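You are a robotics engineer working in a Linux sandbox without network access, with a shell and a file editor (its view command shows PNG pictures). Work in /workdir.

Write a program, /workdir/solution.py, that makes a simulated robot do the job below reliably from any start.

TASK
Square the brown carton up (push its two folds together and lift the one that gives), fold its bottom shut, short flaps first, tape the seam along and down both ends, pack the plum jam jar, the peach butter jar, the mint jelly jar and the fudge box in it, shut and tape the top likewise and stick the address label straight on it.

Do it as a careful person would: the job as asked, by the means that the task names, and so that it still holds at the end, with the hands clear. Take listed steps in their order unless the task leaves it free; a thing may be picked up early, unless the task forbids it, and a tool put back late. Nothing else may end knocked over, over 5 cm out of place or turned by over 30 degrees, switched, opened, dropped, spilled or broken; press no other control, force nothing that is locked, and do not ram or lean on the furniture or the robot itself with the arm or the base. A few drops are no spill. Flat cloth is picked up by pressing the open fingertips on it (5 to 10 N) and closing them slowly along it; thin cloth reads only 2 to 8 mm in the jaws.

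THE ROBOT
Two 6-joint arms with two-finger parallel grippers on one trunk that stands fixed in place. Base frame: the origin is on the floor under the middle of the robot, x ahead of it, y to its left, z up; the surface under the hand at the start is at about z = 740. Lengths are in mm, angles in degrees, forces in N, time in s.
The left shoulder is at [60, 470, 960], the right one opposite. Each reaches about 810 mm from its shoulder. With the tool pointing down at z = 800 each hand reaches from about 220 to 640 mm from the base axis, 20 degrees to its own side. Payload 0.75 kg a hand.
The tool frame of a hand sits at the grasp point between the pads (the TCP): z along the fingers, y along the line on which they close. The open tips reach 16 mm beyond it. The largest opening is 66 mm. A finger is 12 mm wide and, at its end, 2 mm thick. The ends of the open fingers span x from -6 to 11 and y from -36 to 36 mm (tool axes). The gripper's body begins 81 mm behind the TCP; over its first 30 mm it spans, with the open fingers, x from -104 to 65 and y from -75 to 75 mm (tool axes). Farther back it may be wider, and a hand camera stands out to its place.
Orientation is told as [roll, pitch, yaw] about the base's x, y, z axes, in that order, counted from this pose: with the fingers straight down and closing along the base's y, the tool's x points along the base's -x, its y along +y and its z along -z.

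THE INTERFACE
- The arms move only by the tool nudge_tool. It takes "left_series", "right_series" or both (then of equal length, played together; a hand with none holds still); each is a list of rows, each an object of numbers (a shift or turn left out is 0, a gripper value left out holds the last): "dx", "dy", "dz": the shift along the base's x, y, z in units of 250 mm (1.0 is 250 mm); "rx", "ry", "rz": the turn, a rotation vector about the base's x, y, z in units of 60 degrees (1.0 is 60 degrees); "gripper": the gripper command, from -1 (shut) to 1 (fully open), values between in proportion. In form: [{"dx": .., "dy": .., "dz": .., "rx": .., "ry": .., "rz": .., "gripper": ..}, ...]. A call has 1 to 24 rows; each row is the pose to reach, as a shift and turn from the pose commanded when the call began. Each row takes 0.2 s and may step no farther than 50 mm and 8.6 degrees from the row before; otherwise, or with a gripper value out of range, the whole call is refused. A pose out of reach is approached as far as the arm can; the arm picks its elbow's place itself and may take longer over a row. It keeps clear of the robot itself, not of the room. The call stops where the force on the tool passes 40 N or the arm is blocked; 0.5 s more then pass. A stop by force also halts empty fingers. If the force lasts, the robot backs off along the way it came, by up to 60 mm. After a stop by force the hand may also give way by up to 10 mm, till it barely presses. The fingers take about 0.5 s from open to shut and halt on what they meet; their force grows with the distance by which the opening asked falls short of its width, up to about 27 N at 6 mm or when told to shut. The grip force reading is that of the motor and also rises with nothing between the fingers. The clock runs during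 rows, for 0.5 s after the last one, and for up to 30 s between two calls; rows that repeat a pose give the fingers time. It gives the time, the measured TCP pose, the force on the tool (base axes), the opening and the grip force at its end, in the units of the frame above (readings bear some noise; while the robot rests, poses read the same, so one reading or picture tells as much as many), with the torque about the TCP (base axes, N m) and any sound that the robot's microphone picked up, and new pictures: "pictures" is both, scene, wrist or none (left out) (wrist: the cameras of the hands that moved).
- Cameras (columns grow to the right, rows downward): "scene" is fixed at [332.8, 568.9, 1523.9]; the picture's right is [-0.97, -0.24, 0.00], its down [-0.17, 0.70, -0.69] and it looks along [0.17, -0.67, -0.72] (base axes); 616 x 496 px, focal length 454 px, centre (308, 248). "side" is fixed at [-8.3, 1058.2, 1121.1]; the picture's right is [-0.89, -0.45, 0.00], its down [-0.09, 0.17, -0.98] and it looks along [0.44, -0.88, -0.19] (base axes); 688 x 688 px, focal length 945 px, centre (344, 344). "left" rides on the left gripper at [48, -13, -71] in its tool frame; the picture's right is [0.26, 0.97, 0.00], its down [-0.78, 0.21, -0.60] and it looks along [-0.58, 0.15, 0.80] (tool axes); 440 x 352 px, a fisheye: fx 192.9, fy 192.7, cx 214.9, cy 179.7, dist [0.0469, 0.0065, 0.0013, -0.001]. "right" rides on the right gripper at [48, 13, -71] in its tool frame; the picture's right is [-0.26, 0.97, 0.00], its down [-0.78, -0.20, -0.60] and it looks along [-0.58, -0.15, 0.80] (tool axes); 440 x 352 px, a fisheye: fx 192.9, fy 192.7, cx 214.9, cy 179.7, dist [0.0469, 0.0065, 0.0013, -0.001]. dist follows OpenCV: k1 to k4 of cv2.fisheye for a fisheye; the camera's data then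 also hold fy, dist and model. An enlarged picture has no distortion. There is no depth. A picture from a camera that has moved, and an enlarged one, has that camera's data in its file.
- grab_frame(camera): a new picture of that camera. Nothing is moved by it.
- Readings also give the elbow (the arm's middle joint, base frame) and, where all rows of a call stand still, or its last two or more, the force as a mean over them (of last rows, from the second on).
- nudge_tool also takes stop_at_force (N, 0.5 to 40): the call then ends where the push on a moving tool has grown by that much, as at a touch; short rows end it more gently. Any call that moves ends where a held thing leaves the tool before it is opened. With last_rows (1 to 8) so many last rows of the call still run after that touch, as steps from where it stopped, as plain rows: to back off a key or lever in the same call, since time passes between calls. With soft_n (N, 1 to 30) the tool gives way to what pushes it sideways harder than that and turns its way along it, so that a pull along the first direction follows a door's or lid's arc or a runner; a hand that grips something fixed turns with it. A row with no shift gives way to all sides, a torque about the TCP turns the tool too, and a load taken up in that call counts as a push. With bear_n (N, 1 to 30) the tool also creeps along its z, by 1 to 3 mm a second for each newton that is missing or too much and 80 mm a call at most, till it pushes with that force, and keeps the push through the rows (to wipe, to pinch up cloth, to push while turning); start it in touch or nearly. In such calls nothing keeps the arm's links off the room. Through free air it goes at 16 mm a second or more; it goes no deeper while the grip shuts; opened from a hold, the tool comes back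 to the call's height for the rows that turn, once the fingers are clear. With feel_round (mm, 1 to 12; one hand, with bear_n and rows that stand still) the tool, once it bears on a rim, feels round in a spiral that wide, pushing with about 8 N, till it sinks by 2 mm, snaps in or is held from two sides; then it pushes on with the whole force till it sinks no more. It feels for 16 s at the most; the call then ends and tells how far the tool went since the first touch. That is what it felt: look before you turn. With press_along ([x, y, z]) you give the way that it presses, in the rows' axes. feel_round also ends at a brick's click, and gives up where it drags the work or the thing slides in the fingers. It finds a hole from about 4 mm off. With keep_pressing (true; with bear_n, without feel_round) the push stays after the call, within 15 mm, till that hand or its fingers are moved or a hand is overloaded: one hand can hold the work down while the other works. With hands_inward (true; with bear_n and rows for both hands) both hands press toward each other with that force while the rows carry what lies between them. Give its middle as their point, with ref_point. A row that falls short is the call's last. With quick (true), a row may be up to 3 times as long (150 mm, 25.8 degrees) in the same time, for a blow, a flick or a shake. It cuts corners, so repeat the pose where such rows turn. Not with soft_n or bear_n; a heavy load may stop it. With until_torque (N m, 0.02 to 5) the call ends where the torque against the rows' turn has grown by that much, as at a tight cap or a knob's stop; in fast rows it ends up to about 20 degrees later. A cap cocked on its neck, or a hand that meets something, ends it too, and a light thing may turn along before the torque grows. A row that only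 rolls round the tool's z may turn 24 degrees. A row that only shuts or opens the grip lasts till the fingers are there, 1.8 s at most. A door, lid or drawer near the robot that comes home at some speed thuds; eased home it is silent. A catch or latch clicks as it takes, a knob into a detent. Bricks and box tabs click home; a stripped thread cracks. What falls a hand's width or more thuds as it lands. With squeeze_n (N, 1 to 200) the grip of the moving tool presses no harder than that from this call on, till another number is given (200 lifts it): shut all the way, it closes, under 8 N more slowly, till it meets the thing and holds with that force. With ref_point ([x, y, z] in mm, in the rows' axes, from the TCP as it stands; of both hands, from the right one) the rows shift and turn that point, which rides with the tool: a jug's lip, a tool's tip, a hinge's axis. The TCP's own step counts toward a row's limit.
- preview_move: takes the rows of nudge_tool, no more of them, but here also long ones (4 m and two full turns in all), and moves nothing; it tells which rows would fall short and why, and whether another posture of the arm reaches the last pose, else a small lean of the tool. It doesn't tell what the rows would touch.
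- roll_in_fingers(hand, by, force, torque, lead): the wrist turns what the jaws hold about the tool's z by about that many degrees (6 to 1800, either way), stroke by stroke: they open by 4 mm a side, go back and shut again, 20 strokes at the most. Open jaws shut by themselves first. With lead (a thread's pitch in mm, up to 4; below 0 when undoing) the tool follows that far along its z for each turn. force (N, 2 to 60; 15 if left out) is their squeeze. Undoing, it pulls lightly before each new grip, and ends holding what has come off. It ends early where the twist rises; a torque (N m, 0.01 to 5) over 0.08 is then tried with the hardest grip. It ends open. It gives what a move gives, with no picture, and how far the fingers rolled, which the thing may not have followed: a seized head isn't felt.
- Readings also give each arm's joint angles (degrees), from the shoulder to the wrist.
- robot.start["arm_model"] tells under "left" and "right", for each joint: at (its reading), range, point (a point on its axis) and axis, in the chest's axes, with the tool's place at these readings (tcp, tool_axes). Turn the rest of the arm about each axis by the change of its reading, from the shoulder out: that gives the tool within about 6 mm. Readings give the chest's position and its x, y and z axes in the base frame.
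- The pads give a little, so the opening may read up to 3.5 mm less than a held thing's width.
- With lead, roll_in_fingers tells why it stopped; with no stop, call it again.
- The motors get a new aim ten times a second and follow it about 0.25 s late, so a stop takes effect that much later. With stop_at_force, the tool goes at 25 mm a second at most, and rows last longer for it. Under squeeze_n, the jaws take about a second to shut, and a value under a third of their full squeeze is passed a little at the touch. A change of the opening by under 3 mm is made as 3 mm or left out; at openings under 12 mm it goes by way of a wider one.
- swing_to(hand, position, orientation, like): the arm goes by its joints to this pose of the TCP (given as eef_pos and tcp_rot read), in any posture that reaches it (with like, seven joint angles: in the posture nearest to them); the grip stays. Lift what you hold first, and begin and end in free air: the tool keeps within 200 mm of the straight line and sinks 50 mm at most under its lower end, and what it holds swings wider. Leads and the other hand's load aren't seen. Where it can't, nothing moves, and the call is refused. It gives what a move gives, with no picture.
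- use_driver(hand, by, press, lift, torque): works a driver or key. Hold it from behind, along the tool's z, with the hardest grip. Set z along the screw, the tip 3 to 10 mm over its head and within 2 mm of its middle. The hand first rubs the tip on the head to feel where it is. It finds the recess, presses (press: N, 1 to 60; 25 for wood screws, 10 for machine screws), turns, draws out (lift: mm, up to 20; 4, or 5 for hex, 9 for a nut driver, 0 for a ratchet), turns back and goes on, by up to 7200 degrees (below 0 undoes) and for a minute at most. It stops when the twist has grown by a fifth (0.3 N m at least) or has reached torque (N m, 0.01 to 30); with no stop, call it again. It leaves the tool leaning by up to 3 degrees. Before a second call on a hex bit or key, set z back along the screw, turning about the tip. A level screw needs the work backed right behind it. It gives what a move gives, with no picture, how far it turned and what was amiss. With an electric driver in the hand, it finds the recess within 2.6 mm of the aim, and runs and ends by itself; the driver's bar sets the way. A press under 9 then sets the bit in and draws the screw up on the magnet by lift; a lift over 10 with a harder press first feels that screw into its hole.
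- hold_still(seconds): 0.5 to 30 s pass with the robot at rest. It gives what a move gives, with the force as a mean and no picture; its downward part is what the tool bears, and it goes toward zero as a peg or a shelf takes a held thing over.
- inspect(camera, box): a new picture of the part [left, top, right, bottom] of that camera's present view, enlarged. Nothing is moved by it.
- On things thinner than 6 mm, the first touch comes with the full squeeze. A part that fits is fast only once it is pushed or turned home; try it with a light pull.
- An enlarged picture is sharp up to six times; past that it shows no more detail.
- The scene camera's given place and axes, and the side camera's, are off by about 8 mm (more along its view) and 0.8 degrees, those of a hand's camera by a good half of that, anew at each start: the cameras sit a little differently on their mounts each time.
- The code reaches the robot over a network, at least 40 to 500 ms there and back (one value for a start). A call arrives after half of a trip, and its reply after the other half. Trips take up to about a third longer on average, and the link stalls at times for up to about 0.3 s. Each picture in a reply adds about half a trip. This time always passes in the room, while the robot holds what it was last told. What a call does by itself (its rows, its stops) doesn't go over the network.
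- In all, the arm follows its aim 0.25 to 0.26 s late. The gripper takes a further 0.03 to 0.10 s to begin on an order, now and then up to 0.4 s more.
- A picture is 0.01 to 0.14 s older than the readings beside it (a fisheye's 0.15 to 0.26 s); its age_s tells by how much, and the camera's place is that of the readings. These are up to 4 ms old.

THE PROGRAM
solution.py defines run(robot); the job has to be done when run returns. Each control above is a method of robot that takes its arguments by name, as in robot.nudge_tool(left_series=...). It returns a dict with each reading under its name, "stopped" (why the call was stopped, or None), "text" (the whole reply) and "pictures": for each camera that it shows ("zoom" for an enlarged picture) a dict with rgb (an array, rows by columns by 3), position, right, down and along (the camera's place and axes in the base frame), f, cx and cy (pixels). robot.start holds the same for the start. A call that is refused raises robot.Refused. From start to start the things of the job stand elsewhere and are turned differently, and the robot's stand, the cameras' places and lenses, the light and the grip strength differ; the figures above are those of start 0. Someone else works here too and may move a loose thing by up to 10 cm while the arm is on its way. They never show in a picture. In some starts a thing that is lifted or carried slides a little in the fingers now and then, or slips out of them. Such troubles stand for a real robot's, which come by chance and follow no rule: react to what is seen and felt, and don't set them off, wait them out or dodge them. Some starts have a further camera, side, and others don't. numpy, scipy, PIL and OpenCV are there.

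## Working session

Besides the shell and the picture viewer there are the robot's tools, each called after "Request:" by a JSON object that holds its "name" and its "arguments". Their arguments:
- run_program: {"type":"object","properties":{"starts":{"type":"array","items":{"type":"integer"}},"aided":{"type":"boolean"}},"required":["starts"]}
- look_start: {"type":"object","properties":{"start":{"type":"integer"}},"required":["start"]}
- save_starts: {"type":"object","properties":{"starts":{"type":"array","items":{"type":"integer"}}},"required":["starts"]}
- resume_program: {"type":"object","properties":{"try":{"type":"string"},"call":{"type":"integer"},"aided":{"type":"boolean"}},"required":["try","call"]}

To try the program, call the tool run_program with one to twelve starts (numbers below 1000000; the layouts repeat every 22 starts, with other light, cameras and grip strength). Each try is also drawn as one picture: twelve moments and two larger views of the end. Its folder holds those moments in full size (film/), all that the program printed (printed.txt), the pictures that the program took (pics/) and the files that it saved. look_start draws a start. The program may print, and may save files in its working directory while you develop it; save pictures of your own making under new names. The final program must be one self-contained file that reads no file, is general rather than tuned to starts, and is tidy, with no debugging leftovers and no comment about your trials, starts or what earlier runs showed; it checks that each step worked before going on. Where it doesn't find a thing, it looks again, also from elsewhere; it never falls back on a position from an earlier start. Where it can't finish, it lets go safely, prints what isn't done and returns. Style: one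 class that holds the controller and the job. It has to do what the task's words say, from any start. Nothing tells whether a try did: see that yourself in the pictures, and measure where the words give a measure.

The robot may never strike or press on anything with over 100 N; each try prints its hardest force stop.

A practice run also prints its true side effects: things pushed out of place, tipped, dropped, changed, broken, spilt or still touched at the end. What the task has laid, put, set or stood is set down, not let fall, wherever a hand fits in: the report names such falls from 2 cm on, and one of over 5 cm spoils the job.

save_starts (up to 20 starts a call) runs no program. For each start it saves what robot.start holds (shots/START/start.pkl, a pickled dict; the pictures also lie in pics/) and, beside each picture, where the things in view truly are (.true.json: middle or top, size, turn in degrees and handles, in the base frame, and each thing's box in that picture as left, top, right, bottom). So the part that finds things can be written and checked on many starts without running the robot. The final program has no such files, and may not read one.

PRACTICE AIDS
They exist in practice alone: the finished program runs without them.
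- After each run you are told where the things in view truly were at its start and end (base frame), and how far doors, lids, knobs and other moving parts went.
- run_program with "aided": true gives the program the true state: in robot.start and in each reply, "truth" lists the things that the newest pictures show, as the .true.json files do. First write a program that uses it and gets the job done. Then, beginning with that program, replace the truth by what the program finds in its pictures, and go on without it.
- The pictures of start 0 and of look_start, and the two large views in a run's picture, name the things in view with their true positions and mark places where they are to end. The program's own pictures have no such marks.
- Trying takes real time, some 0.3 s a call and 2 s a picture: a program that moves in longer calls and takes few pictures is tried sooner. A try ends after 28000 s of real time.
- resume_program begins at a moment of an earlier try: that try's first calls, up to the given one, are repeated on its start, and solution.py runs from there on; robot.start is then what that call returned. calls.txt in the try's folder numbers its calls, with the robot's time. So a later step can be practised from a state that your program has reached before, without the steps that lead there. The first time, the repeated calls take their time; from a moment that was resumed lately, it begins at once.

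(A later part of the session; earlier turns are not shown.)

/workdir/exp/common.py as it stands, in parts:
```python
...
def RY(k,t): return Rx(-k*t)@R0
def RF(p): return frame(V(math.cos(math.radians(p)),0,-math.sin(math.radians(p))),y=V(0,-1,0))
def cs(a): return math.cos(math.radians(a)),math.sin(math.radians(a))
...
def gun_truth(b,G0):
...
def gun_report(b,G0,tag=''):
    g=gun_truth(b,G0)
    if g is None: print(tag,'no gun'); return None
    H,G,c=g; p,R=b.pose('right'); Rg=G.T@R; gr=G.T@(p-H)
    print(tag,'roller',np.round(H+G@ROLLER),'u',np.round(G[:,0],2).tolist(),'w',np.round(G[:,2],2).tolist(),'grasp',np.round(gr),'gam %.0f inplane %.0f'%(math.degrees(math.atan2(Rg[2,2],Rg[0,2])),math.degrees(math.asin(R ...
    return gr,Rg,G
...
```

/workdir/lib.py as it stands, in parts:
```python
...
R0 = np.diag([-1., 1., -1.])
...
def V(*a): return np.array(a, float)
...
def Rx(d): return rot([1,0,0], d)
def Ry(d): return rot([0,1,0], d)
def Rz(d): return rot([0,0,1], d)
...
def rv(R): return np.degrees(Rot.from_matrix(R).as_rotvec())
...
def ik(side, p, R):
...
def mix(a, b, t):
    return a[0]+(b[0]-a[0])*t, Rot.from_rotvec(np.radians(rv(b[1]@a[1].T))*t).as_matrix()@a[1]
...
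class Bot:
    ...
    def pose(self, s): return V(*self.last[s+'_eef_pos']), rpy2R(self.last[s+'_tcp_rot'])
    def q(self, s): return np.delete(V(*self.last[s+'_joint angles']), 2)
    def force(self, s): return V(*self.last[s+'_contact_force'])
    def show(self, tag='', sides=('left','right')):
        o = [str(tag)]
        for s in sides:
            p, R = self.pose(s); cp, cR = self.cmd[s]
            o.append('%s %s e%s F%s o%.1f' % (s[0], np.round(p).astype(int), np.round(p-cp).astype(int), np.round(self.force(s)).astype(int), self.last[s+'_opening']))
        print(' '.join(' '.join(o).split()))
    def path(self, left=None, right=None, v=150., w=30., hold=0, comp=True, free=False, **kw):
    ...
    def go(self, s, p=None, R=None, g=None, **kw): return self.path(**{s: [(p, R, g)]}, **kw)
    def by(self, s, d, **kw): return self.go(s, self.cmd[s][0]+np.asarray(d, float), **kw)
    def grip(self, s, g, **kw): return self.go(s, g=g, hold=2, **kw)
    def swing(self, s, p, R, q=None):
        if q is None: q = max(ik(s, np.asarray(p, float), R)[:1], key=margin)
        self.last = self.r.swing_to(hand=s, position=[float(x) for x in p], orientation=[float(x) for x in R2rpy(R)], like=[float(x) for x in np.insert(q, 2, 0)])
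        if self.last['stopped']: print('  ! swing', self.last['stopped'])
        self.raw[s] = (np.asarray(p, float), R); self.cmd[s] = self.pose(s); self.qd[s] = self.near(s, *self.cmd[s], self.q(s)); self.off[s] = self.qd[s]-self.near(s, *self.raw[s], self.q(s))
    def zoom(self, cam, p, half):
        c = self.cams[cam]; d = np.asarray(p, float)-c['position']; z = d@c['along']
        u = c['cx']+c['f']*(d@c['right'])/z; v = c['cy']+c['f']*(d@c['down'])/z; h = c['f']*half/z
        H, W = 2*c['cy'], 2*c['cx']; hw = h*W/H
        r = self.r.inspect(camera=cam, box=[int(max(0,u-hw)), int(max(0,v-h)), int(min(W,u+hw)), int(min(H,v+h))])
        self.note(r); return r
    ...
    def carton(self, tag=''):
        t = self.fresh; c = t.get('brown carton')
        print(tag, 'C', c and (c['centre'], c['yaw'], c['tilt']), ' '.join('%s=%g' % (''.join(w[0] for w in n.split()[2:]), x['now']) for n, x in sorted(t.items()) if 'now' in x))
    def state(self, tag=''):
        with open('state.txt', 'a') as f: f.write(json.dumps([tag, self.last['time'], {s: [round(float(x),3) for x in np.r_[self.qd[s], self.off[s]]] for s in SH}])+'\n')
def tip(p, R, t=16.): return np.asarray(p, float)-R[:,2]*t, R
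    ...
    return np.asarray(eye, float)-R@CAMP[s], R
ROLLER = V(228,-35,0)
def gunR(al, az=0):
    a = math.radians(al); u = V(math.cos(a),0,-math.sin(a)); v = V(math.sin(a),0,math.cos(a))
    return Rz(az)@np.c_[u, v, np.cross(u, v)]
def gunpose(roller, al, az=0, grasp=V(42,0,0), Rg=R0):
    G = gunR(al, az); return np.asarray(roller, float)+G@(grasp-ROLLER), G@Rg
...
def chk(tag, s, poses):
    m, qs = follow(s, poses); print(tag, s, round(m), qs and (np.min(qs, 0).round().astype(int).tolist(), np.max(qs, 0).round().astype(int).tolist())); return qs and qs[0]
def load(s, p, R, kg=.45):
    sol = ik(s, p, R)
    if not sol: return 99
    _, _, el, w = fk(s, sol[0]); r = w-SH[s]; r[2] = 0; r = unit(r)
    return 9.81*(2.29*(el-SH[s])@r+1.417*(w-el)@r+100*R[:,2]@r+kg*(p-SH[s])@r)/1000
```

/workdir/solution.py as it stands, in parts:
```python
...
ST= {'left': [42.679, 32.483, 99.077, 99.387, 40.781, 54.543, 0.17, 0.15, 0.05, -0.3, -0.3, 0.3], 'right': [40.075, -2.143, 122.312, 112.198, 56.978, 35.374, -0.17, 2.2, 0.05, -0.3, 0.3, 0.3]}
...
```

View /workdir/view/a.jpg

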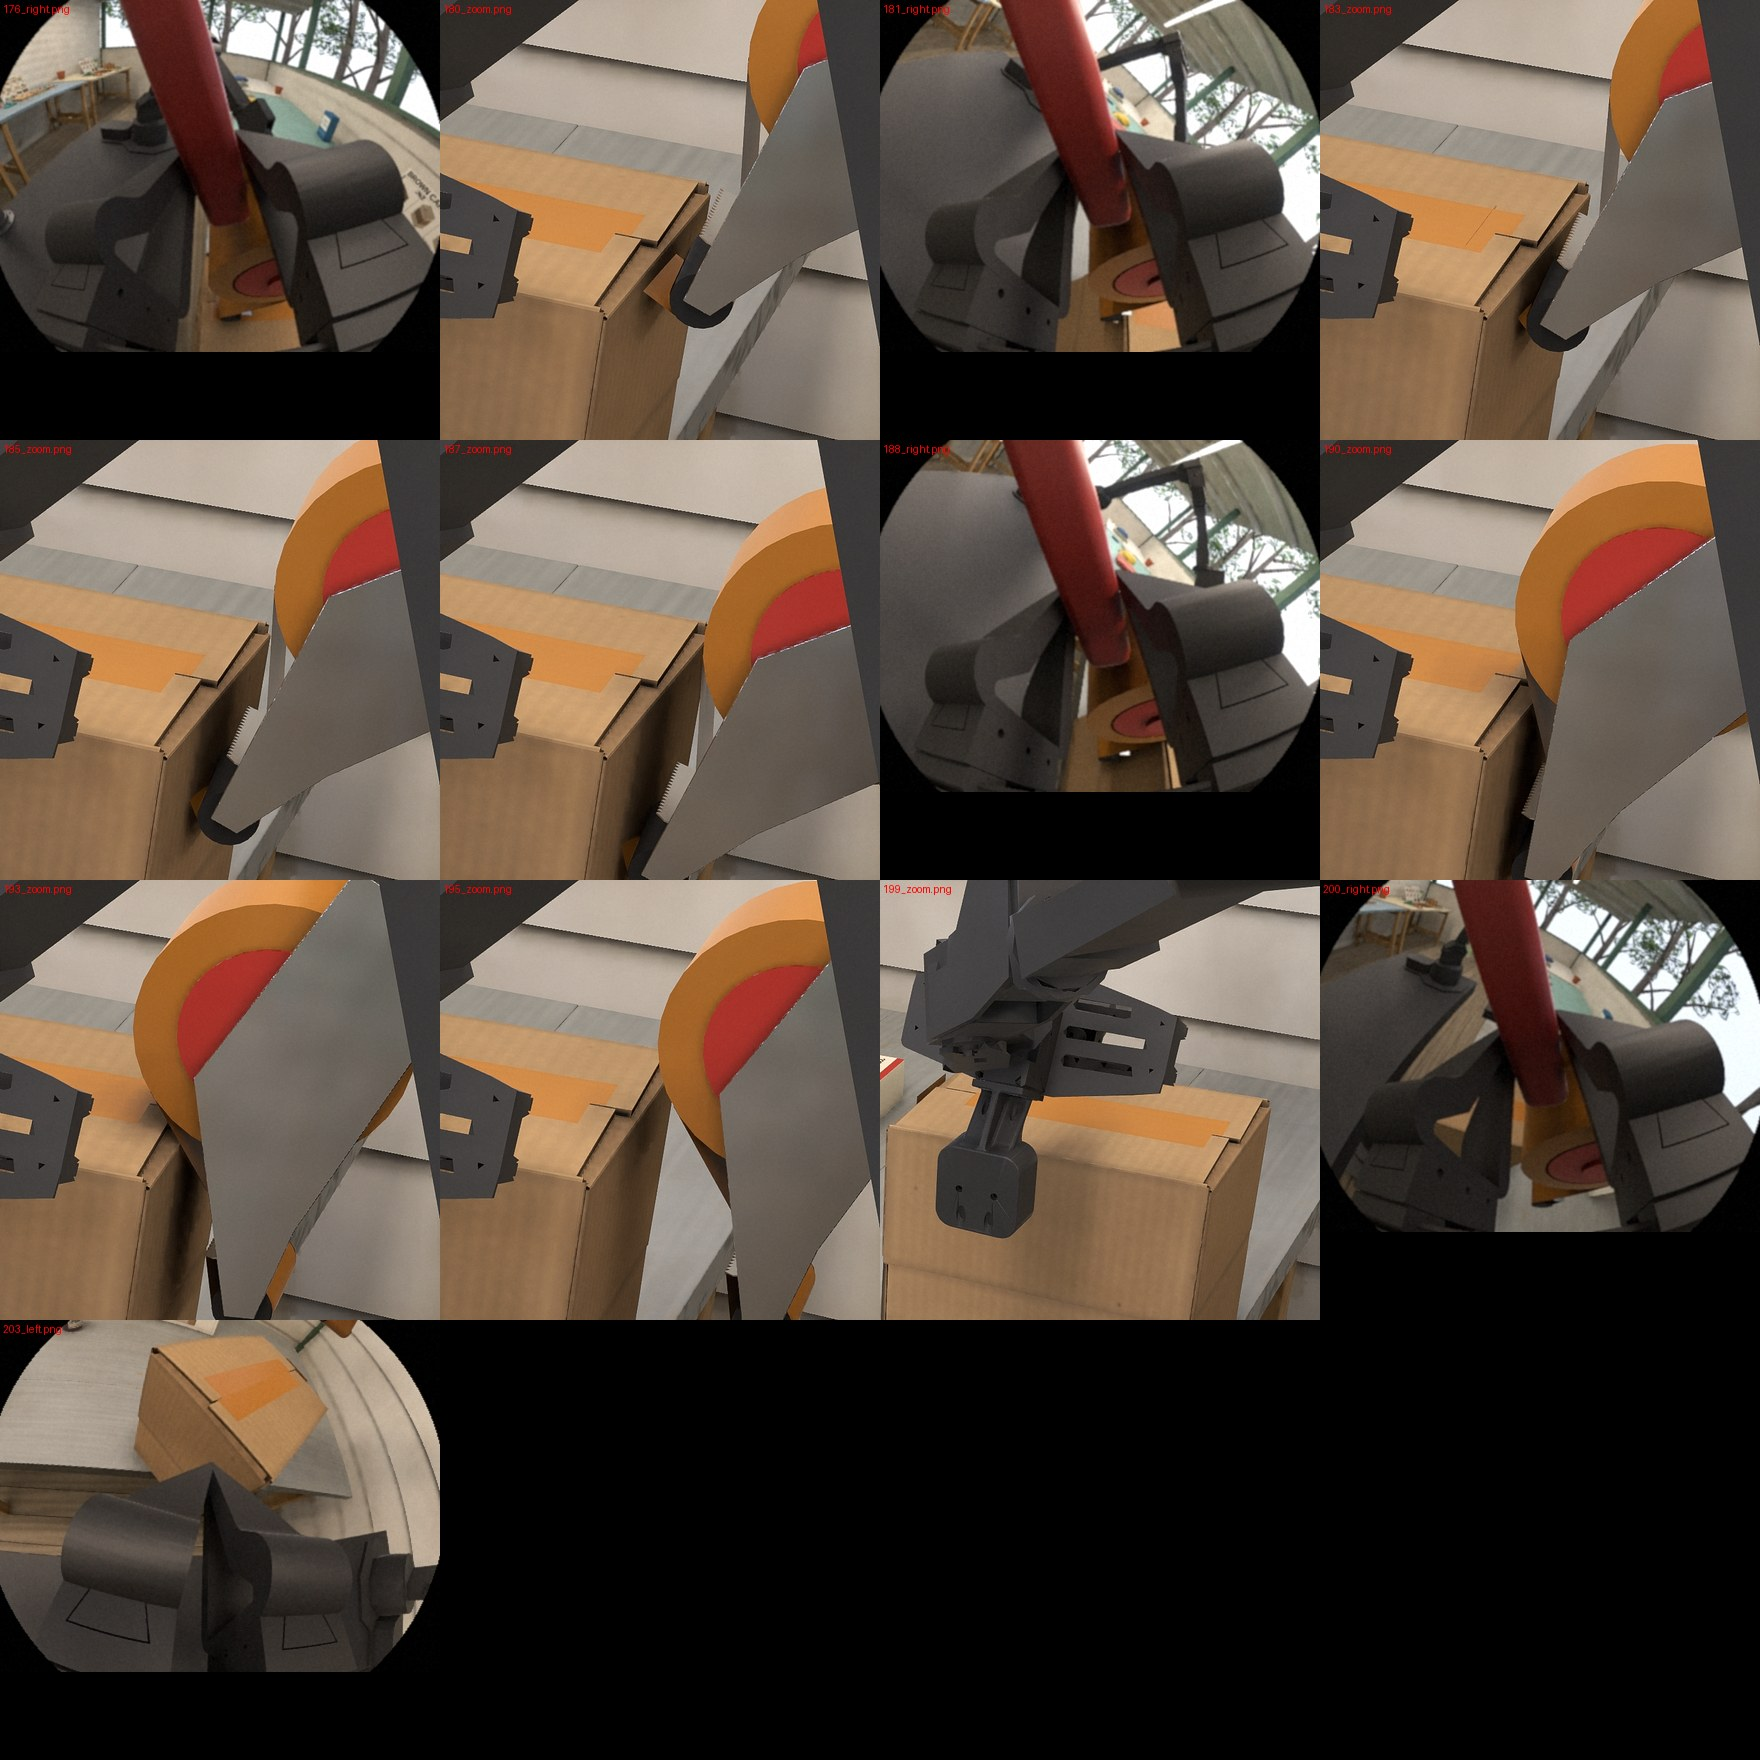

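```bash
cd /workdir
cat > exp/e19.py <<'E'
def run(robot):
    b=Bot(robot,ST)
    C=V(393,-65.5,911); AZ=1; Y=Rz(AZ); S=[V(41,12,6),Rz(-2.2)@R0]
    def P(x,z,al): return gunpose(C+Y@V(x,3,z),al,AZ,S[0],S[1])
    def tq(): return b.last['right_wrist_torque'][1]
    def step(x,z,al,v=25,see=False):
        b.go('right',*P(x,z,al),v=v,w=15); p,R=b.pose('right'); e=p-b.cmd['right'][0]; s=''
        if see:
            b.zoom('scene',C+V(x,0,0),110); g=gun_truth(b,gunR(al,AZ))
            if g: s='true %s a%.0f c%s'%(np.round(g[0]+g[1]@V(234,-35,0)-C),math.degrees(math.atan2(-g[1][2,0],g[1][0,0])),b.fresh['brown carton']['centre'][:2])
        print(x,z,al,'t%.2f e%d,%d F%d,%d o%.0f'%(tq(),e[0],e[2],b.force('right')[0],b.force('right')[2],b.last['right_opening']),s)
    step(135,-28,88,60); x=135; t0=tq()
    while x>60 and abs(tq()-t0)<1.0: x-=8; step(x,-28,88)
    step(x,-28,88,see=True)
    for z in (-16,-4,4,10,16): step(x,z,88,see=True)
    b.state('edge')
    step(104,24,84,see=True); step(102,6,82,see=True); step(85,6,80,see=True); step(45,6,80,see=True)
    b.state('top')
E
./mk exp/e19.py 2 36 ready
```

```text
resume /workdir/runs/036_start2 107
```

Request:
{"name": "resume_program", "arguments": {"try": "036_start2", "call": 107, "aided": true}}

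```text
start 2: the program ran to its end; ended at 179 s after 31 calls; force stops 0; side effects: parcel back bottom is still touched; parcel gun is still touched; parcel front bottom is still touched; picture: runs/042_start2/film.png
truly, at the start (base frame, mm): brown carton middle [465.0, 82.0, 742.0], turned -90.0 degrees; plum jam jar middle [665.0, 209.0, 773.0], turned -21.0 degrees; brown carton inside top [423.0, 82.0, 816.0], turned -90.0 degrees; peach butter jar middle [664.0, 446.0, 773.0], turned -117.0 degrees; mint jelly jar middle [583.0, -393.0, 773.0], turned -55.0 degrees; fudge box middle [712.0, -365.0, 760.0], turned 94.0 degrees; address label middle [415.0, 380.0, 815.0], turned -90.0 degrees; brown carton left bottom flap middle [384.0, 110.0, 748.0], turned to 0.0 degrees (shut 90.0, open 0.0); label feeder middle [441.0, 380.0, 777.0], turned -90.0 degrees; brown carton left wall middle [465.0, 110.0, 748.0], turned to 2.0 degrees (shut 90.0, open 0.0); brown carton front bottom flap middle [380.0, 82.0, 742.0], turned to 0.0 degrees (shut 90.0, open 0.0); brown carton left top flap middle [546.0, 110.0, 748.0], turned to 0.0 degrees (shut 90.0, open 0.0); brown carton front top flap middle [550.0, 82.0, 742.0], turned to 0.0 degrees (shut 90.0, open 0.0); brown carton back bottom flap middle [380.0, -62.0, 751.0], turned to 0.0 degrees (shut 90.0, open 0.0); brown carton back wall middle [465.0, -62.0, 751.0], turned to 178.0 degrees (shut 90.0, open 0.0); brown carton right bottom flap middle [384.0, -90.0, 744.0], turned to -0.0 degrees (shut 90.0, open 0.0)
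truly, at the end (base frame, mm): brown carton middle [394.0, 9.0, 861.0], turned -179.0 degrees; plum jam jar middle [665.0, 209.0, 773.0], turned -21.0 degrees; brown carton inside top [395.0, -66.0, 904.0], turned -179.0 degrees; peach butter jar middle [664.0, 446.0, 773.0], turned -117.0 degrees; mint jelly jar middle [583.0, -393.0, 773.0], turned -55.0 degrees; fudge box middle [712.0, -365.0, 760.0], turned 94.0 degrees; address label middle [415.0, 380.0, 815.0], turned -90.0 degrees; brown carton back bottom flap middle [390.0, -103.0, 909.0], turned to 90.4 degrees (shut 90.0, open 0.0); brown carton front bottom flap middle [395.0, -28.0, 910.0], turned to 89.3 degrees (shut 90.0, open 0.0); brown carton right bottom flap middle [327.0, -68.0, 904.0], turned to 93.2 degrees (shut 90.0, open 0.0); brown carton left bottom flap middle [457.0, -63.0, 904.0], turned to 91.9 degrees (shut 90.0, open 0.0); red tape gun middle [491.0, -65.0, 1050.0], turned 0.0 degrees; brown carton back wall middle [391.0, -140.0, 861.0], turned to 92.5 degrees (shut 90.0, open 0.0); brown carton right wall middle [290.0, -68.0, 861.0], turned to 87.5 degrees (shut 90.0, open 0.0); brown carton left wall middle [494.0, -64.0, 861.0], turned to 87.5 degrees (shut 90.0, open 0.0); brown carton back top flap middle [391.0, -137.0, 776.0], turned to 4.0 degrees (shut 90.0, open 0.0)
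truly, parts that move: brown carton left bottom flap turns from 90 (shut) to 0 (open) degrees: 0 at the start, 0 to 91.9 on the way, 91.9 at the end; brown carton left wall turns from 90 (shut) to 0 (open) degrees: 2 at the start, 2 to 87.5 on the way, 87.5 at the end; brown carton front bottom flap turns from 90 (shut) to 0 (open) degrees: 0 at the start, 0 to 89.3 on the way, 89.3 at the end; brown carton left top flap turns from 90 (shut) to 0 (open) degrees: 0 at the start, 0 to 0 on the way, 0 at the end; brown carton front top flap turns from 90 (shut) to 0 (open) degrees: 0 at the start, 0 to 0 on the way, 0 at the end; brown carton back bottom flap turns from 90 (shut) to 0 (open) degrees: 0 at the start, 0 to 90.4 on the way, 90.4 at the end; brown carton back wall turns from 90 (shut) to 0 (open) degrees: 178 at the start, 92.5 to 178 on the way, 92.5 at the end; brown carton right bottom flap turns from 90 (shut) to 0 (open) degrees: -0 at the start, -0 to 93.2 on the way, 93.2 at the end
135 -28 88 t0.06 e1,-12 F-7,-3 o22 
127 -28 88 t0.07 e2,-21 F8,-4 o22 
119 -28 88 t0.06 e1,-20 F7,-5 o22 
111 -28 88 t-0.08 e2,-19 F8,-4 o22 
103 -28 88 t-0.31 e4,-18 F9,-5 o22 
95 -28 88 t-0.61 e7,-17 F11,-5 o22 
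87 -28 88 t-0.64 e7,-16 F10,-5 o22 
79 -28 88 t-0.68 e7,-15 F11,-4 o23 
71 -28 88 t-0.70 e7,-14 F11,-5 o23 
63 -28 88 t-0.73 e7,-14 F11,-5 o24 
55 -28 88 t-0.77 e10,-14 F13,-5 o24 
55 -28 88 t-0.77 e10,-14 F13,-5 o24 true [117.  -3. -50.] a74 c[394.0, 9.0]
  ! ['heard: rip']
55 -16 88 t-0.74 e8,-14 F4,-7 o24 true [115.  -1. -39.] a74 c[394.0, 9.0]
55 -4 88 t-0.76 e7,-15 F4,-7 o24 true [113.  -1. -28.] a74 c[394.0, 9.0]
55 4 88 t-0.74 e7,-15 F4,-7 o24 true [113.  -1. -21.] a74 c[394.0, 9.0]
  ! ['heard: rip']
55 10 88 t-0.67 e7,-16 F5,-7 o24 true [112.  -1. -14.] a74 c[394.0, 9.0]
55 16 88 t-0.56 e8,-16 F4,-7 o24 true [113.  -0.  -8.] a74 c[394.0, 9.0]
104 24 84 t0.13 e1,-11 F-6,-5 o22 true [110.   7.   5.] a84 c[394.0, 9.0]
102 6 82 t-0.29 e3,-16 F9,-4 o22 true [115.   6. -19.] a81 c[394.0, 9.0]
85 6 80 t-0.63 e7,-15 F10,-4 o22 true [114.   2. -17.] a75 c[394.0, 9.0]
45 6 80 t-0.88 e9,-13 F10,-5 o25 true [112.   1. -10.] a64 c[394.0, 9.0]
```

```bash
cd /workdir; ./pv 42 5 360
```

```text
(no output)
```

View /workdir/view/a.jpg

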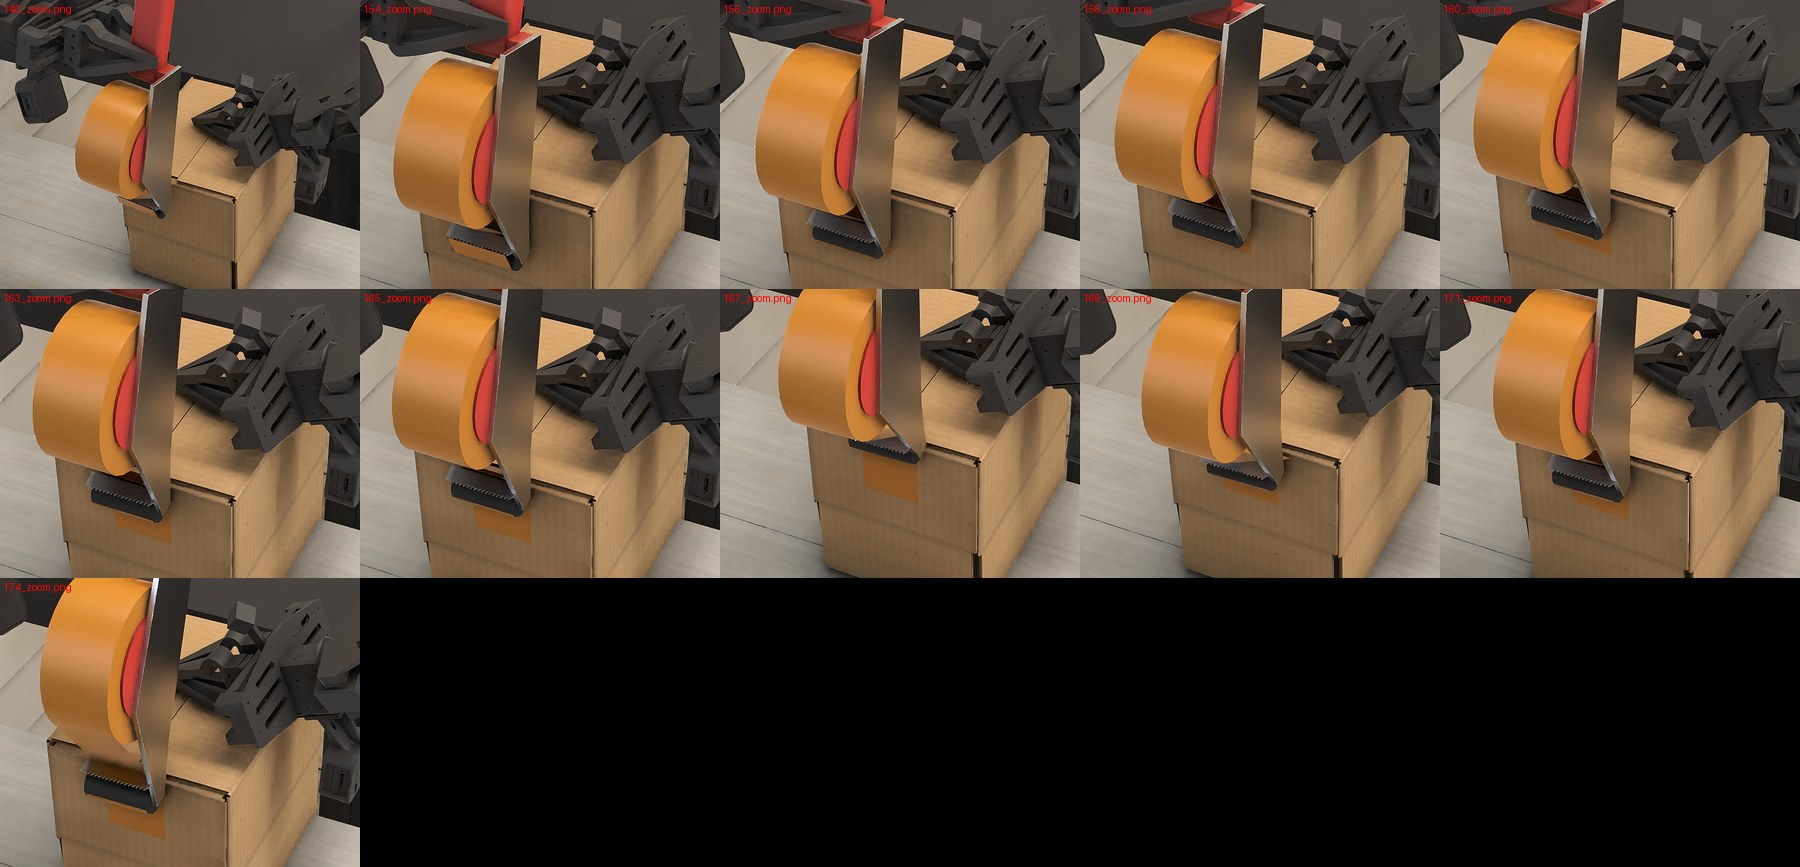

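```bash
cd /workdir
cat > /tmp/c1.py <<'E'
exec(open('/workdir/lib.py').read()); exec(open('/workdir/exp/common.py').read())
RG=Rz(180)@R0
def trace(s,poses,br,n=4):
    ps=[poses[0][:2]]+[mix(a[:2],b[:2],(i+1)/n) for a,b in zip(poses,poses[1:]) for i in range(n)]
    sol=ik(s,*ps[0])
    if not sol: return 'far'
    qs=[sol[br]]
    for p in ps[1:]:
        sol=ik(s,*p)
        if not sol: return 'far'
        qs.append(min((x+360*np.round((qs[-1]-x)/360) for x in sol),key=lambda x:np.abs(x-qs[-1]).sum()))
    return np.min(qs,0).round().astype(int).tolist(),np.max(qs,0).round().astype(int).tolist(),round(max(load(s,*p) for p in ps),1)
for AZ in (-20,-30,-40):
  for c in ((420,-10),(420,70),(440,-50)):
    for z in (911,844):
        C=V(*c,z); Y=Rz(AZ)
        P=lambda x,z,al: gunpose(C+Y@V(x,0,z),al,AZ,V(50,0,0),RG)
        print(AZ,c,z,trace('right',[P(135,40,88),P(135,-45,88),P(85,-45,88),P(85,10,85),P(-40,10,78),P(-100,10,35),P(-120,-10,30),P(-90,-50,30),P(-100,-50,48),P(-150,-50,48),P(-150,50,48)],1))
    near=lambda y,h,p=25: tip(V(*c,880)+Y@V(-10,y,h),Y@Rz(-90)@RF(p))
    chk('   hold','left',[near(140,60),near(90,90),near(-17,30),near(-17,-50),near(50,-50)])
for gy in (-163,-290,-413):
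  for gx in (439,489):
    H=V(gx-92,gy-27,769); G=Rz(6); g=H+G@V(50,0,0)
    def roll(r,up=0,yaw=0): c,n=cs(r); return g+V(0,0,29*c+48*n-29+up),Rz(yaw)@G@Rx(r)@RG
    C=V(420,-10,911); P=lambda x,z,al: gunpose(C+Rz(-30)@V(x,0,z),al,-30,V(50,0,0),RG)
    print(gx,gy,trace('right',[roll(10,100),roll(10),roll(40),roll(55,30),roll(75,90,-10),roll(90,200,-30),P(135,60,45),P(135,40,88)],1))
E
python3 /tmp/c1.py
```

```text
-20 (420, -10) 911 ([26, 6, 72, -78, -52, -72], [82, 35, 119, 21, -28, 72], np.float64(12.3))
-20 (420, -10) 844 ([26, 13, 78, -69, -62, -68], [82, 42, 119, 16, -40, 58], np.float64(12.5))
   hold left 18 ([19, 34, 74, 67, 62, 56], [37, 52, 81, 78, 80, 71])
-20 (420, 70) 911 ([34, 20, 55, -84, -43, -78], [83, 43, 99, 31, -23, 80], np.float64(13.4))
-20 (420, 70) 844 ([34, 26, 63, -70, -51, -73], [83, 49, 100, 22, -33, 63], np.float64(13.6))
   hold left 25 ([10, 29, 87, 63, 67, 48], [29, 45, 90, 77, 86, 64])
-20 (440, -50) 911 ([21, 1, 71, -81, -55, -67], [78, 36, 126, 11, -29, 73], np.float64(12.3))
-20 (440, -50) 844 ([21, 8, 77, -72, -66, -64], [78, 42, 126, 9, -42, 60], np.float64(12.4))
   hold left 10 ([23, 41, 58, 67, 63, 64], [39, 60, 69, 74, 79, 79])
-30 (420, -10) 911 ([27, 11, 86, -66, -49, -88], [85, 29, 109, 47, -29, 59], np.float64(11.5))
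-30 (420, -10) 844 ([27, 18, 92, -54, -57, -81], [85, 38, 113, 37, -40, 44], np.float64(11.7))
   hold left 13 ([20, 44, 58, 63, 73, 61], [36, 57, 64, 71, 92, 75])
-30 (420, 70) 911 ([35, 22, 72, -66, -41, -100], [86, 40, 90, 61, -22, 61], np.float64(12.8))
-30 (420, 70) 844 ([35, 28, 79, -50, -47, -91], [86, 48, 94, 47, -32, 43], np.float64(13.0))
   hold left 19 ([11, 38, 68, 60, 76, 52], [29, 51, 79, 69, 97, 67])
-30 (440, -50) 911 ([21, 8, 85, -70, -52, -82], [81, 28, 117, 39, -31, 62], np.float64(11.4))
-30 (440, -50) 844 ([21, 15, 91, -60, -61, -75], [81, 35, 119, 30, -42, 48], np.float64(11.7))
   hold left 2 ([23, 55, 39, 64, 75, 72], [38, 68, 44, 68, 94, 85])
-40 (420, -10) 911 ([29, 12, 83, -46, -49, -104], [86, 36, 107, 66, -28, 41], np.float64(12.0))
-40 (420, -10) 844 ([29, 19, 88, -35, -55, -95], [86, 44, 111, 56, -38, 27], np.float64(12.3))
   hold left -999 None
-40 (420, 70) 911 ([38, 22, 52, -36, -42, -124], [86, 49, 94, 83, -20, 32], np.float64(13.9))
-40 (420, 70) 844 ([38, 27, 59, -24, -46, -112], [86, 57, 96, 70, -30, 19], np.float64(14.0))
   hold left 12 ([14, 46, 39, 60, 85, 56], [29, 59, 68, 63, 110, 72])
-40 (440, -50) 911 ([23, 9, 94, -55, -51, -97], [83, 31, 110, 59, -29, 48], np.float64(11.2))
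-40 (440, -50) 844 ([23, 16, 99, -43, -58, -88], [83, 40, 115, 48, -41, 34], np.float64(11.5))
   hold left -999 None
439 -163 ([16, 8, 86, -170, -68, -67], [43, 32, 137, -37, -29, 59], np.float64(11.2))
489 -163 ([14, 11, 86, -170, -67, -62], [43, 38, 127, -37, -29, 59], np.float64(11.2))
439 -290 ([-7, 4, 86, -168, -81, -62], [43, 29, 141, -37, -29, 59], np.float64(11.2))
489 -290 ([-6, 7, 86, -168, -79, -57], [43, 34, 130, -37, -29, 59], np.float64(11.2))
439 -413 ([-30, 0, 86, -168, -93, -61], [43, 31, 137, -37, -29, 59], np.float64(11.2))
489 -413 ([-26, 4, 86, -168, -91, -54], [43, 36, 130, -37, -29, 59], np.float64(11.2))
```

```bash
cd /workdir; cat >> exp/common.py <<'E'
RG=Rz(180)@R0
def RN(p): return Ry(-(90-p))@R0
def work_truth(b,az):
    t=b.fresh['brown carton']; Y=Rz(t['yaw']+90); C=V(*t['centre'])+Y@V(74.5,0,50)
    a=t['yaw']; a=(a-az+90)%180-90+az
    return C,Rz(a),a
E
cat > exp/e20.py <<'E'
def run(robot):
    b=Bot(robot,ST)
    C=V(402,-32,911); AZ=-28
    def look(t): b.show(t); b.zoom('scene',C,170); b.carton()
    b.path(**{s:[(b.cmd[s][0]+V(-20,k*70,70),None,66*(k<0))] for s,k in K},free=True)
    b.swing('left',V(400,260,1050),RY(1,20))
    C1=V(420,-10,911)
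    def turn(t,up=0):
        Ct=C+(C1-C)*t; W=Rz(-87+(AZ+3+87)*t); return tip(Ct+W@V(0,-74.5,45+up),W@R0)
    b.swing('right',*turn(0,70)); b.go('right',*turn(0),v=60); b.grip('right',0)
    b.path(right=[turn(t) for t in np.linspace(0,1,7)],v=60,w=20); look('turned')
    C,W,AZ=work_truth(b,AZ); print(C,AZ)
    def L(y,h,p=25): return tip(C+W@V(-10,y,h),W@Rz(-75)@RF(p))
    def Larc(a,r=58,out=0): c,n=cs(a); return L(74.5-r*n+(2+out)*c,r*c+(2+out)*n+3)
    def Rt(y,h): return tip(C+W@V(40,-y,h),W@Rz(90)@RN(50))
    def Rarc(a,r=55,out=0): c,n=cs(a); return Rt(74.5-r*n+(2+out)*c,r*c+(2+out)*n+3)
    b.swing('left',*L(130,110)); b.go('left',*Larc(0,58,15),v=60)
    b.path(left=[Larc(a) for a in (0,15,30,45)],v=50); look(45)
    b.path(left=[Larc(a) for a in (60,75,90)]+[L(20,-20)],v=50); look('left')
    b.grip('right',50); b.by('right',(0,0,70)); b.go('right',*Rt(130,100),0); b.go('right',*Rarc(0,55,20))
    b.path(right=[Rarc(a) for a in (0,15,30,45,60,75,90)]+[Rt(22,-5)],v=50); look('right')
    b.path(left=[L(20,10),L(-17,12),L(-17,-22)],v=40)
    b.path(right=[Rt(25,25),Rt(100,100)+(50,)]); look('hold')
    b.state('hold')
    H=V(397,-290,769); G=Rz(6); g=H+G@V(52,0,-4)
    def roll(r,up=0,yaw=0): c,n=cs(r); return g+V(0,0,29*c+48*n-29+up),Rz(yaw)@G@Rx(r)@RG
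    p,R=g,G@Rx(10)@RG; q=ik('right',p,R)[1]
    b.swing('right',p-R[:,2]*130,R,q); b.show('sw'); print(b.q('right')); b.go('right',p-R[:,2]*50); b.go('right',p,v=60)
    b.grip('right',0); b.zoom('scene',g+V(60,0,0),150); gun_report(b,G,'grip'); b.state('gun')
    b.path(right=[roll(r) for r in (10,20,30,40)],w=20)
    b.path(right=[roll(55,30),roll(75,90,-10),roll(90,200,-25)],w=20); b.zoom('scene',g+V(60,0,200),200); gun_report(b,gunR(0,-19),90); b.show()
    S=[V(52,0,0),RG]
    def P(x,z,al): return gunpose(C+W@V(x,0,z),al,AZ,S[0],S[1])
    b.go('right',b.cmd['right'][0]+V(0,0,100)); b.go('right',*P(150,90,45),w=20); b.go('right',*P(135,30,88),w=20)
    b.zoom('scene',C+W@V(100,0,50),160); r=gun_report(b,gunR(88,AZ),'r'); print(r[0],rv(r[1]@RG.T),C+W@V(135,0,30)); look('ready'); print(b.q('right'))
    b.state('ready')
E
sed -i 's/^ROLLER = V(228,-35,0)/ROLLER = V(234,-35,0)/' lib.py; ./mk exp/e20.py 2 22 short
```

```text
resume /workdir/runs/022_start2 73
```

Request:
{"name": "resume_program", "arguments": {"try": "022_start2", "call": 73, "aided": true}}

```text
start 2: the program ran to its end; ended at 153 s after 35 calls; force stops 0; side effects: parcel back bottom is still touched; parcel gun is still touched; picture: runs/043_start2/film.png
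truly, at the start (base frame, mm): brown carton middle [465.0, 82.0, 742.0], turned -90.0 degrees; plum jam jar middle [665.0, 209.0, 773.0], turned -21.0 degrees; brown carton inside top [423.0, 82.0, 816.0], turned -90.0 degrees; peach butter jar middle [664.0, 446.0, 773.0], turned -117.0 degrees; mint jelly jar middle [583.0, -393.0, 773.0], turned -55.0 degrees; fudge box middle [712.0, -365.0, 760.0], turned 94.0 degrees; address label middle [415.0, 380.0, 815.0], turned -90.0 degrees; brown carton left bottom flap middle [384.0, 110.0, 748.0], turned to 0.0 degrees (shut 90.0, open 0.0); label feeder middle [441.0, 380.0, 777.0], turned -90.0 degrees; brown carton left wall middle [465.0, 110.0, 748.0], turned to 2.0 degrees (shut 90.0, open 0.0); brown carton front bottom flap middle [380.0, 82.0, 742.0], turned to 0.0 degrees (shut 90.0, open 0.0); brown carton left top flap middle [546.0, 110.0, 748.0], turned to 0.0 degrees (shut 90.0, open 0.0); brown carton front top flap middle [550.0, 82.0, 742.0], turned to 0.0 degrees (shut 90.0, open 0.0); brown carton back bottom flap middle [380.0, -62.0, 751.0], turned to 0.0 degrees (shut 90.0, open 0.0); brown carton back wall middle [465.0, -62.0, 751.0], turned to 178.0 degrees (shut 90.0, open 0.0); brown carton right bottom flap middle [384.0, -90.0, 744.0], turned to -0.0 degrees (shut 90.0, open 0.0)
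truly, at the end (base frame, mm): brown carton middle [421.0, -88.0, 861.0], turned -7.0 degrees; plum jam jar middle [665.0, 209.0, 773.0], turned -21.0 degrees; brown carton inside top [430.0, -14.0, 903.0], turned -7.0 degrees; peach butter jar middle [664.0, 446.0, 773.0], turned -117.0 degrees; mint jelly jar middle [583.0, -393.0, 773.0], turned -55.0 degrees; fudge box middle [712.0, -365.0, 760.0], turned 94.0 degrees; address label middle [415.0, 380.0, 815.0], turned -90.0 degrees; brown carton back bottom flap middle [438.0, 22.0, 909.0], turned to 90.5 degrees (shut 90.0, open 0.0); brown carton left bottom flap middle [367.0, -8.0, 904.0], turned to 91.8 degrees (shut 90.0, open 0.0); brown carton front bottom flap middle [424.0, -64.0, 937.0], turned to 41.0 degrees (shut 90.0, open 0.0); red tape gun middle [580.0, -73.0, 1066.0], turned -32.0 degrees; brown carton right bottom flap middle [496.0, -21.0, 903.0], turned to 94.1 degrees (shut 90.0, open 0.0); brown carton back wall middle [442.0, 59.0, 861.0], turned to 91.8 degrees (shut 90.0, open 0.0); brown carton left wall middle [331.0, -3.0, 861.0], turned to 88.2 degrees (shut 90.0, open 0.0); brown carton right wall middle [533.0, -26.0, 861.0], turned to 88.2 degrees (shut 90.0, open 0.0); brown carton back top flap middle [442.0, 54.0, 776.0], turned to 7.1 degrees (shut 90.0, open 0.0)
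truly, parts that move: brown carton left bottom flap turns from 90 (shut) to 0 (open) degrees: 0 at the start, 0 to 92 on the way, 91.8 at the end; brown carton left wall turns from 90 (shut) to 0 (open) degrees: 2 at the start, 2 to 88.2 on the way, 88.2 at the end; brown carton front bottom flap turns from 90 (shut) to 0 (open) degrees: 0 at the start, -1.5 to 77 on the way, 41 at the end; brown carton left top flap turns from 90 (shut) to 0 (open) degrees: 0 at the start, 0 to 0 on the way, -0 at the end; brown carton front top flap turns from 90 (shut) to 0 (open) degrees: 0 at the start, 0 to 3.3 on the way, 3.3 at the end; brown carton back bottom flap turns from 90 (shut) to 0 (open) degrees: 0 at the start, 0 to 90.5 on the way, 90.5 at the end; brown carton back wall turns from 90 (shut) to 0 (open) degrees: 178 at the start, 91.8 to 178 on the way, 91.8 at the end; brown carton right bottom flap turns from 90 (shut) to 0 (open) degrees: -0 at the start, -0 to 94.1 on the way, 94.1 at the end
turned l [ 402 260 1036] e[-1 2 0] F[ 3 -1 0] o0.0 r [389 -77 972] e[1 1 0] F[-5 -4 -1] o2.4
 C ([394.0, -74.0, 864.0], -23.0, 90) bbf=0.5 bw=92.7 fbf=-0.5 ftf=0.8 lbf=91.9 ltf=0 lw=87.3 rbf=93.3 rw=87.3
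[423.1  -5.4 914. ] -23.0
45 l [441 53 971] e[11 8 5] F[1 8 5] o0.0 r [391 -80 970] e[ 3 -3 -2] F[-6 -8 -1] o2.4
 C ([394.0, -79.0, 862.0], -23.0, 89) bbf=26.3 btf=0.1 bw=92.7 fbf=2.9 ftf=3.3 lbf=91.9 lw=87.3 rbf=93.3 rw=87.3
left l [429 27 919] e[ 6 -4 19] F[ 1 -2 13] o0.0 r [391 -80 970] e[ 3 -2 -2] F[-2 -5 -3] o2.4
 C ([394.0, -78.0, 861.0], -23.0, 90) bbf=90.4 btf=0.4 bw=92.5 fbf=1.1 lbf=91.9 ltf=0 lw=87.5 rbf=93.3 rw=87.5
right l [430 30 916] e[ 7 -1 15] F[ 5 -4 11] o0.0 r [452 -48 939] e[ 5 3 18] F[ 3 3 11] o0.0
 C ([405.0, -56.0, 861.0], -22.0, 91) bbf=90.4 btf=18 bw=92.5 fbf=72.2 lbf=91.8 ltf=-0 lw=87.5 rbf=93.3 rw=87.5
hold l [421 0 918] e[12 3 19] F[ 2 2 14] o0.0 r [ 417 -123 1027] e[0 0 1] F[ 4 3 -1] o49.7
 C ([421.0, -85.0, 861.0], -6.0, 90) bbf=90.4 btf=8.7 bw=92.6 fbf=41 lbf=91.8 ltf=-0 lw=87.4 rbf=93.3 rw=87.4
sw l [420 -1 918] e[11 1 19] F[ 2 2 14] o0.0 r [ 451 -306 890] e[0 0 0] F[-1 -1 0] o49.7
[  18.    18.2   99.5 -168.5  -60.9    6.4]
grip roller [ 634. -284.  768.] u [0.98, 0.18, 0.01] w [0.01, -0.12, 0.99] grasp [54. -2. -5.] gam -90 inplane 3 c0.4
90 roller [ 615. -328.  947.] u [0.97, -0.24, 0.02] w [-0.24, -0.97, 0.03] grasp [62.  1. -1.] gam -85 inplane 1 c0.8
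l [419 -3 918] e[10 0 20] F[ 3 2 14] o0.0 r [ 448 -284 979] e[-1 1 -5] F[ 4 0 -6] o22.0
r roller [543. -63. 921.] u [0.09, -0.05, -1.0] w [-0.33, -0.94, 0.02] grasp [44. 16. -2.] gam -89 inplane 4 c0.7
[43.6 16.4 -1.5] [ 3.9 -0.6 -4.1] [547.4 -58.2 944. ]
ready l [419 -3 918] e[10 0 19] F[ 2 2 15] o0.0 r [ 576 -69 1115] e[ 2 0 -12] F[-6 -2 -5] o22.0
 C ([421.0, -88.0, 861.0], -7.0, 90) bbf=90.5 btf=7.1 bw=91.8 fbf=41 lbf=91.8 lw=88.2 rbf=94.1 rw=88.2
[ 26.4  29.   75.2 -76.  -42.1  68.6]
```

```bash
cd /workdir; head -12 runs/043*/printed.txt; ./pv 43 5 360
```

```text
turned l [ 402 260 1036] e[-1 2 0] F[ 3 -1 0] o0.0 r [389 -77 972] e[1 1 0] F[-5 -4 -1] o2.4
 C ([394.0, -74.0, 864.0], -23.0, 90) bbf=0.5 bw=92.7 fbf=-0.5 ftf=0.8 lbf=91.9 ltf=0 lw=87.3 rbf=93.3 rw=87.3
[423.1  -5.4 914. ] -23.0
45 l [441 53 971] e[11 8 5] F[1 8 5] o0.0 r [391 -80 970] e[ 3 -3 -2] F[-6 -8 -1] o2.4
 C ([394.0, -79.0, 862.0], -23.0, 89) bbf=26.3 btf=0.1 bw=92.7 fbf=2.9 ftf=3.3 lbf=91.9 lw=87.3 rbf=93.3 rw=87.3
left l [429 27 919] e[ 6 -4 19] F[ 1 -2 13] o0.0 r [391 -80 970] e[ 3 -2 -2] F[-2 -5 -3] o2.4
 C ([394.0, -78.0, 861.0], -23.0, 90) bbf=90.4 btf=0.4 bw=92.5 fbf=1.1 lbf=91.9 ltf=0 lw=87.5 rbf=93.3 rw=87.5
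right l [430 30 916] e[ 7 -1 15] F[ 5 -4 11] o0.0 r [452 -48 939] e[ 5 3 18] F[ 3 3 11] o0.0
 C ([405.0, -56.0, 861.0], -22.0, 91) bbf=90.4 btf=18 bw=92.5 fbf=72.2 lbf=91.8 ltf=-0 lw=87.5 rbf=93.3 rw=87.5
hold l [421 0 918] e[12 3 19] F[ 2 2 14] o0.0 r [ 417 -123 1027] e[0 0 1] F[ 4 3 -1] o49.7
 C ([421.0, -85.0, 861.0], -6.0, 90) bbf=90.4 btf=8.7 bw=92.6 fbf=41 lbf=91.8 ltf=-0 lw=87.4 rbf=93.3 rw=87.4
sw l [420 -1 918] e[11 1 19] F[ 2 2 14] o0.0 r [ 451 -306 890] e[0 0 0] F[-1 -1 0] o49.7
```

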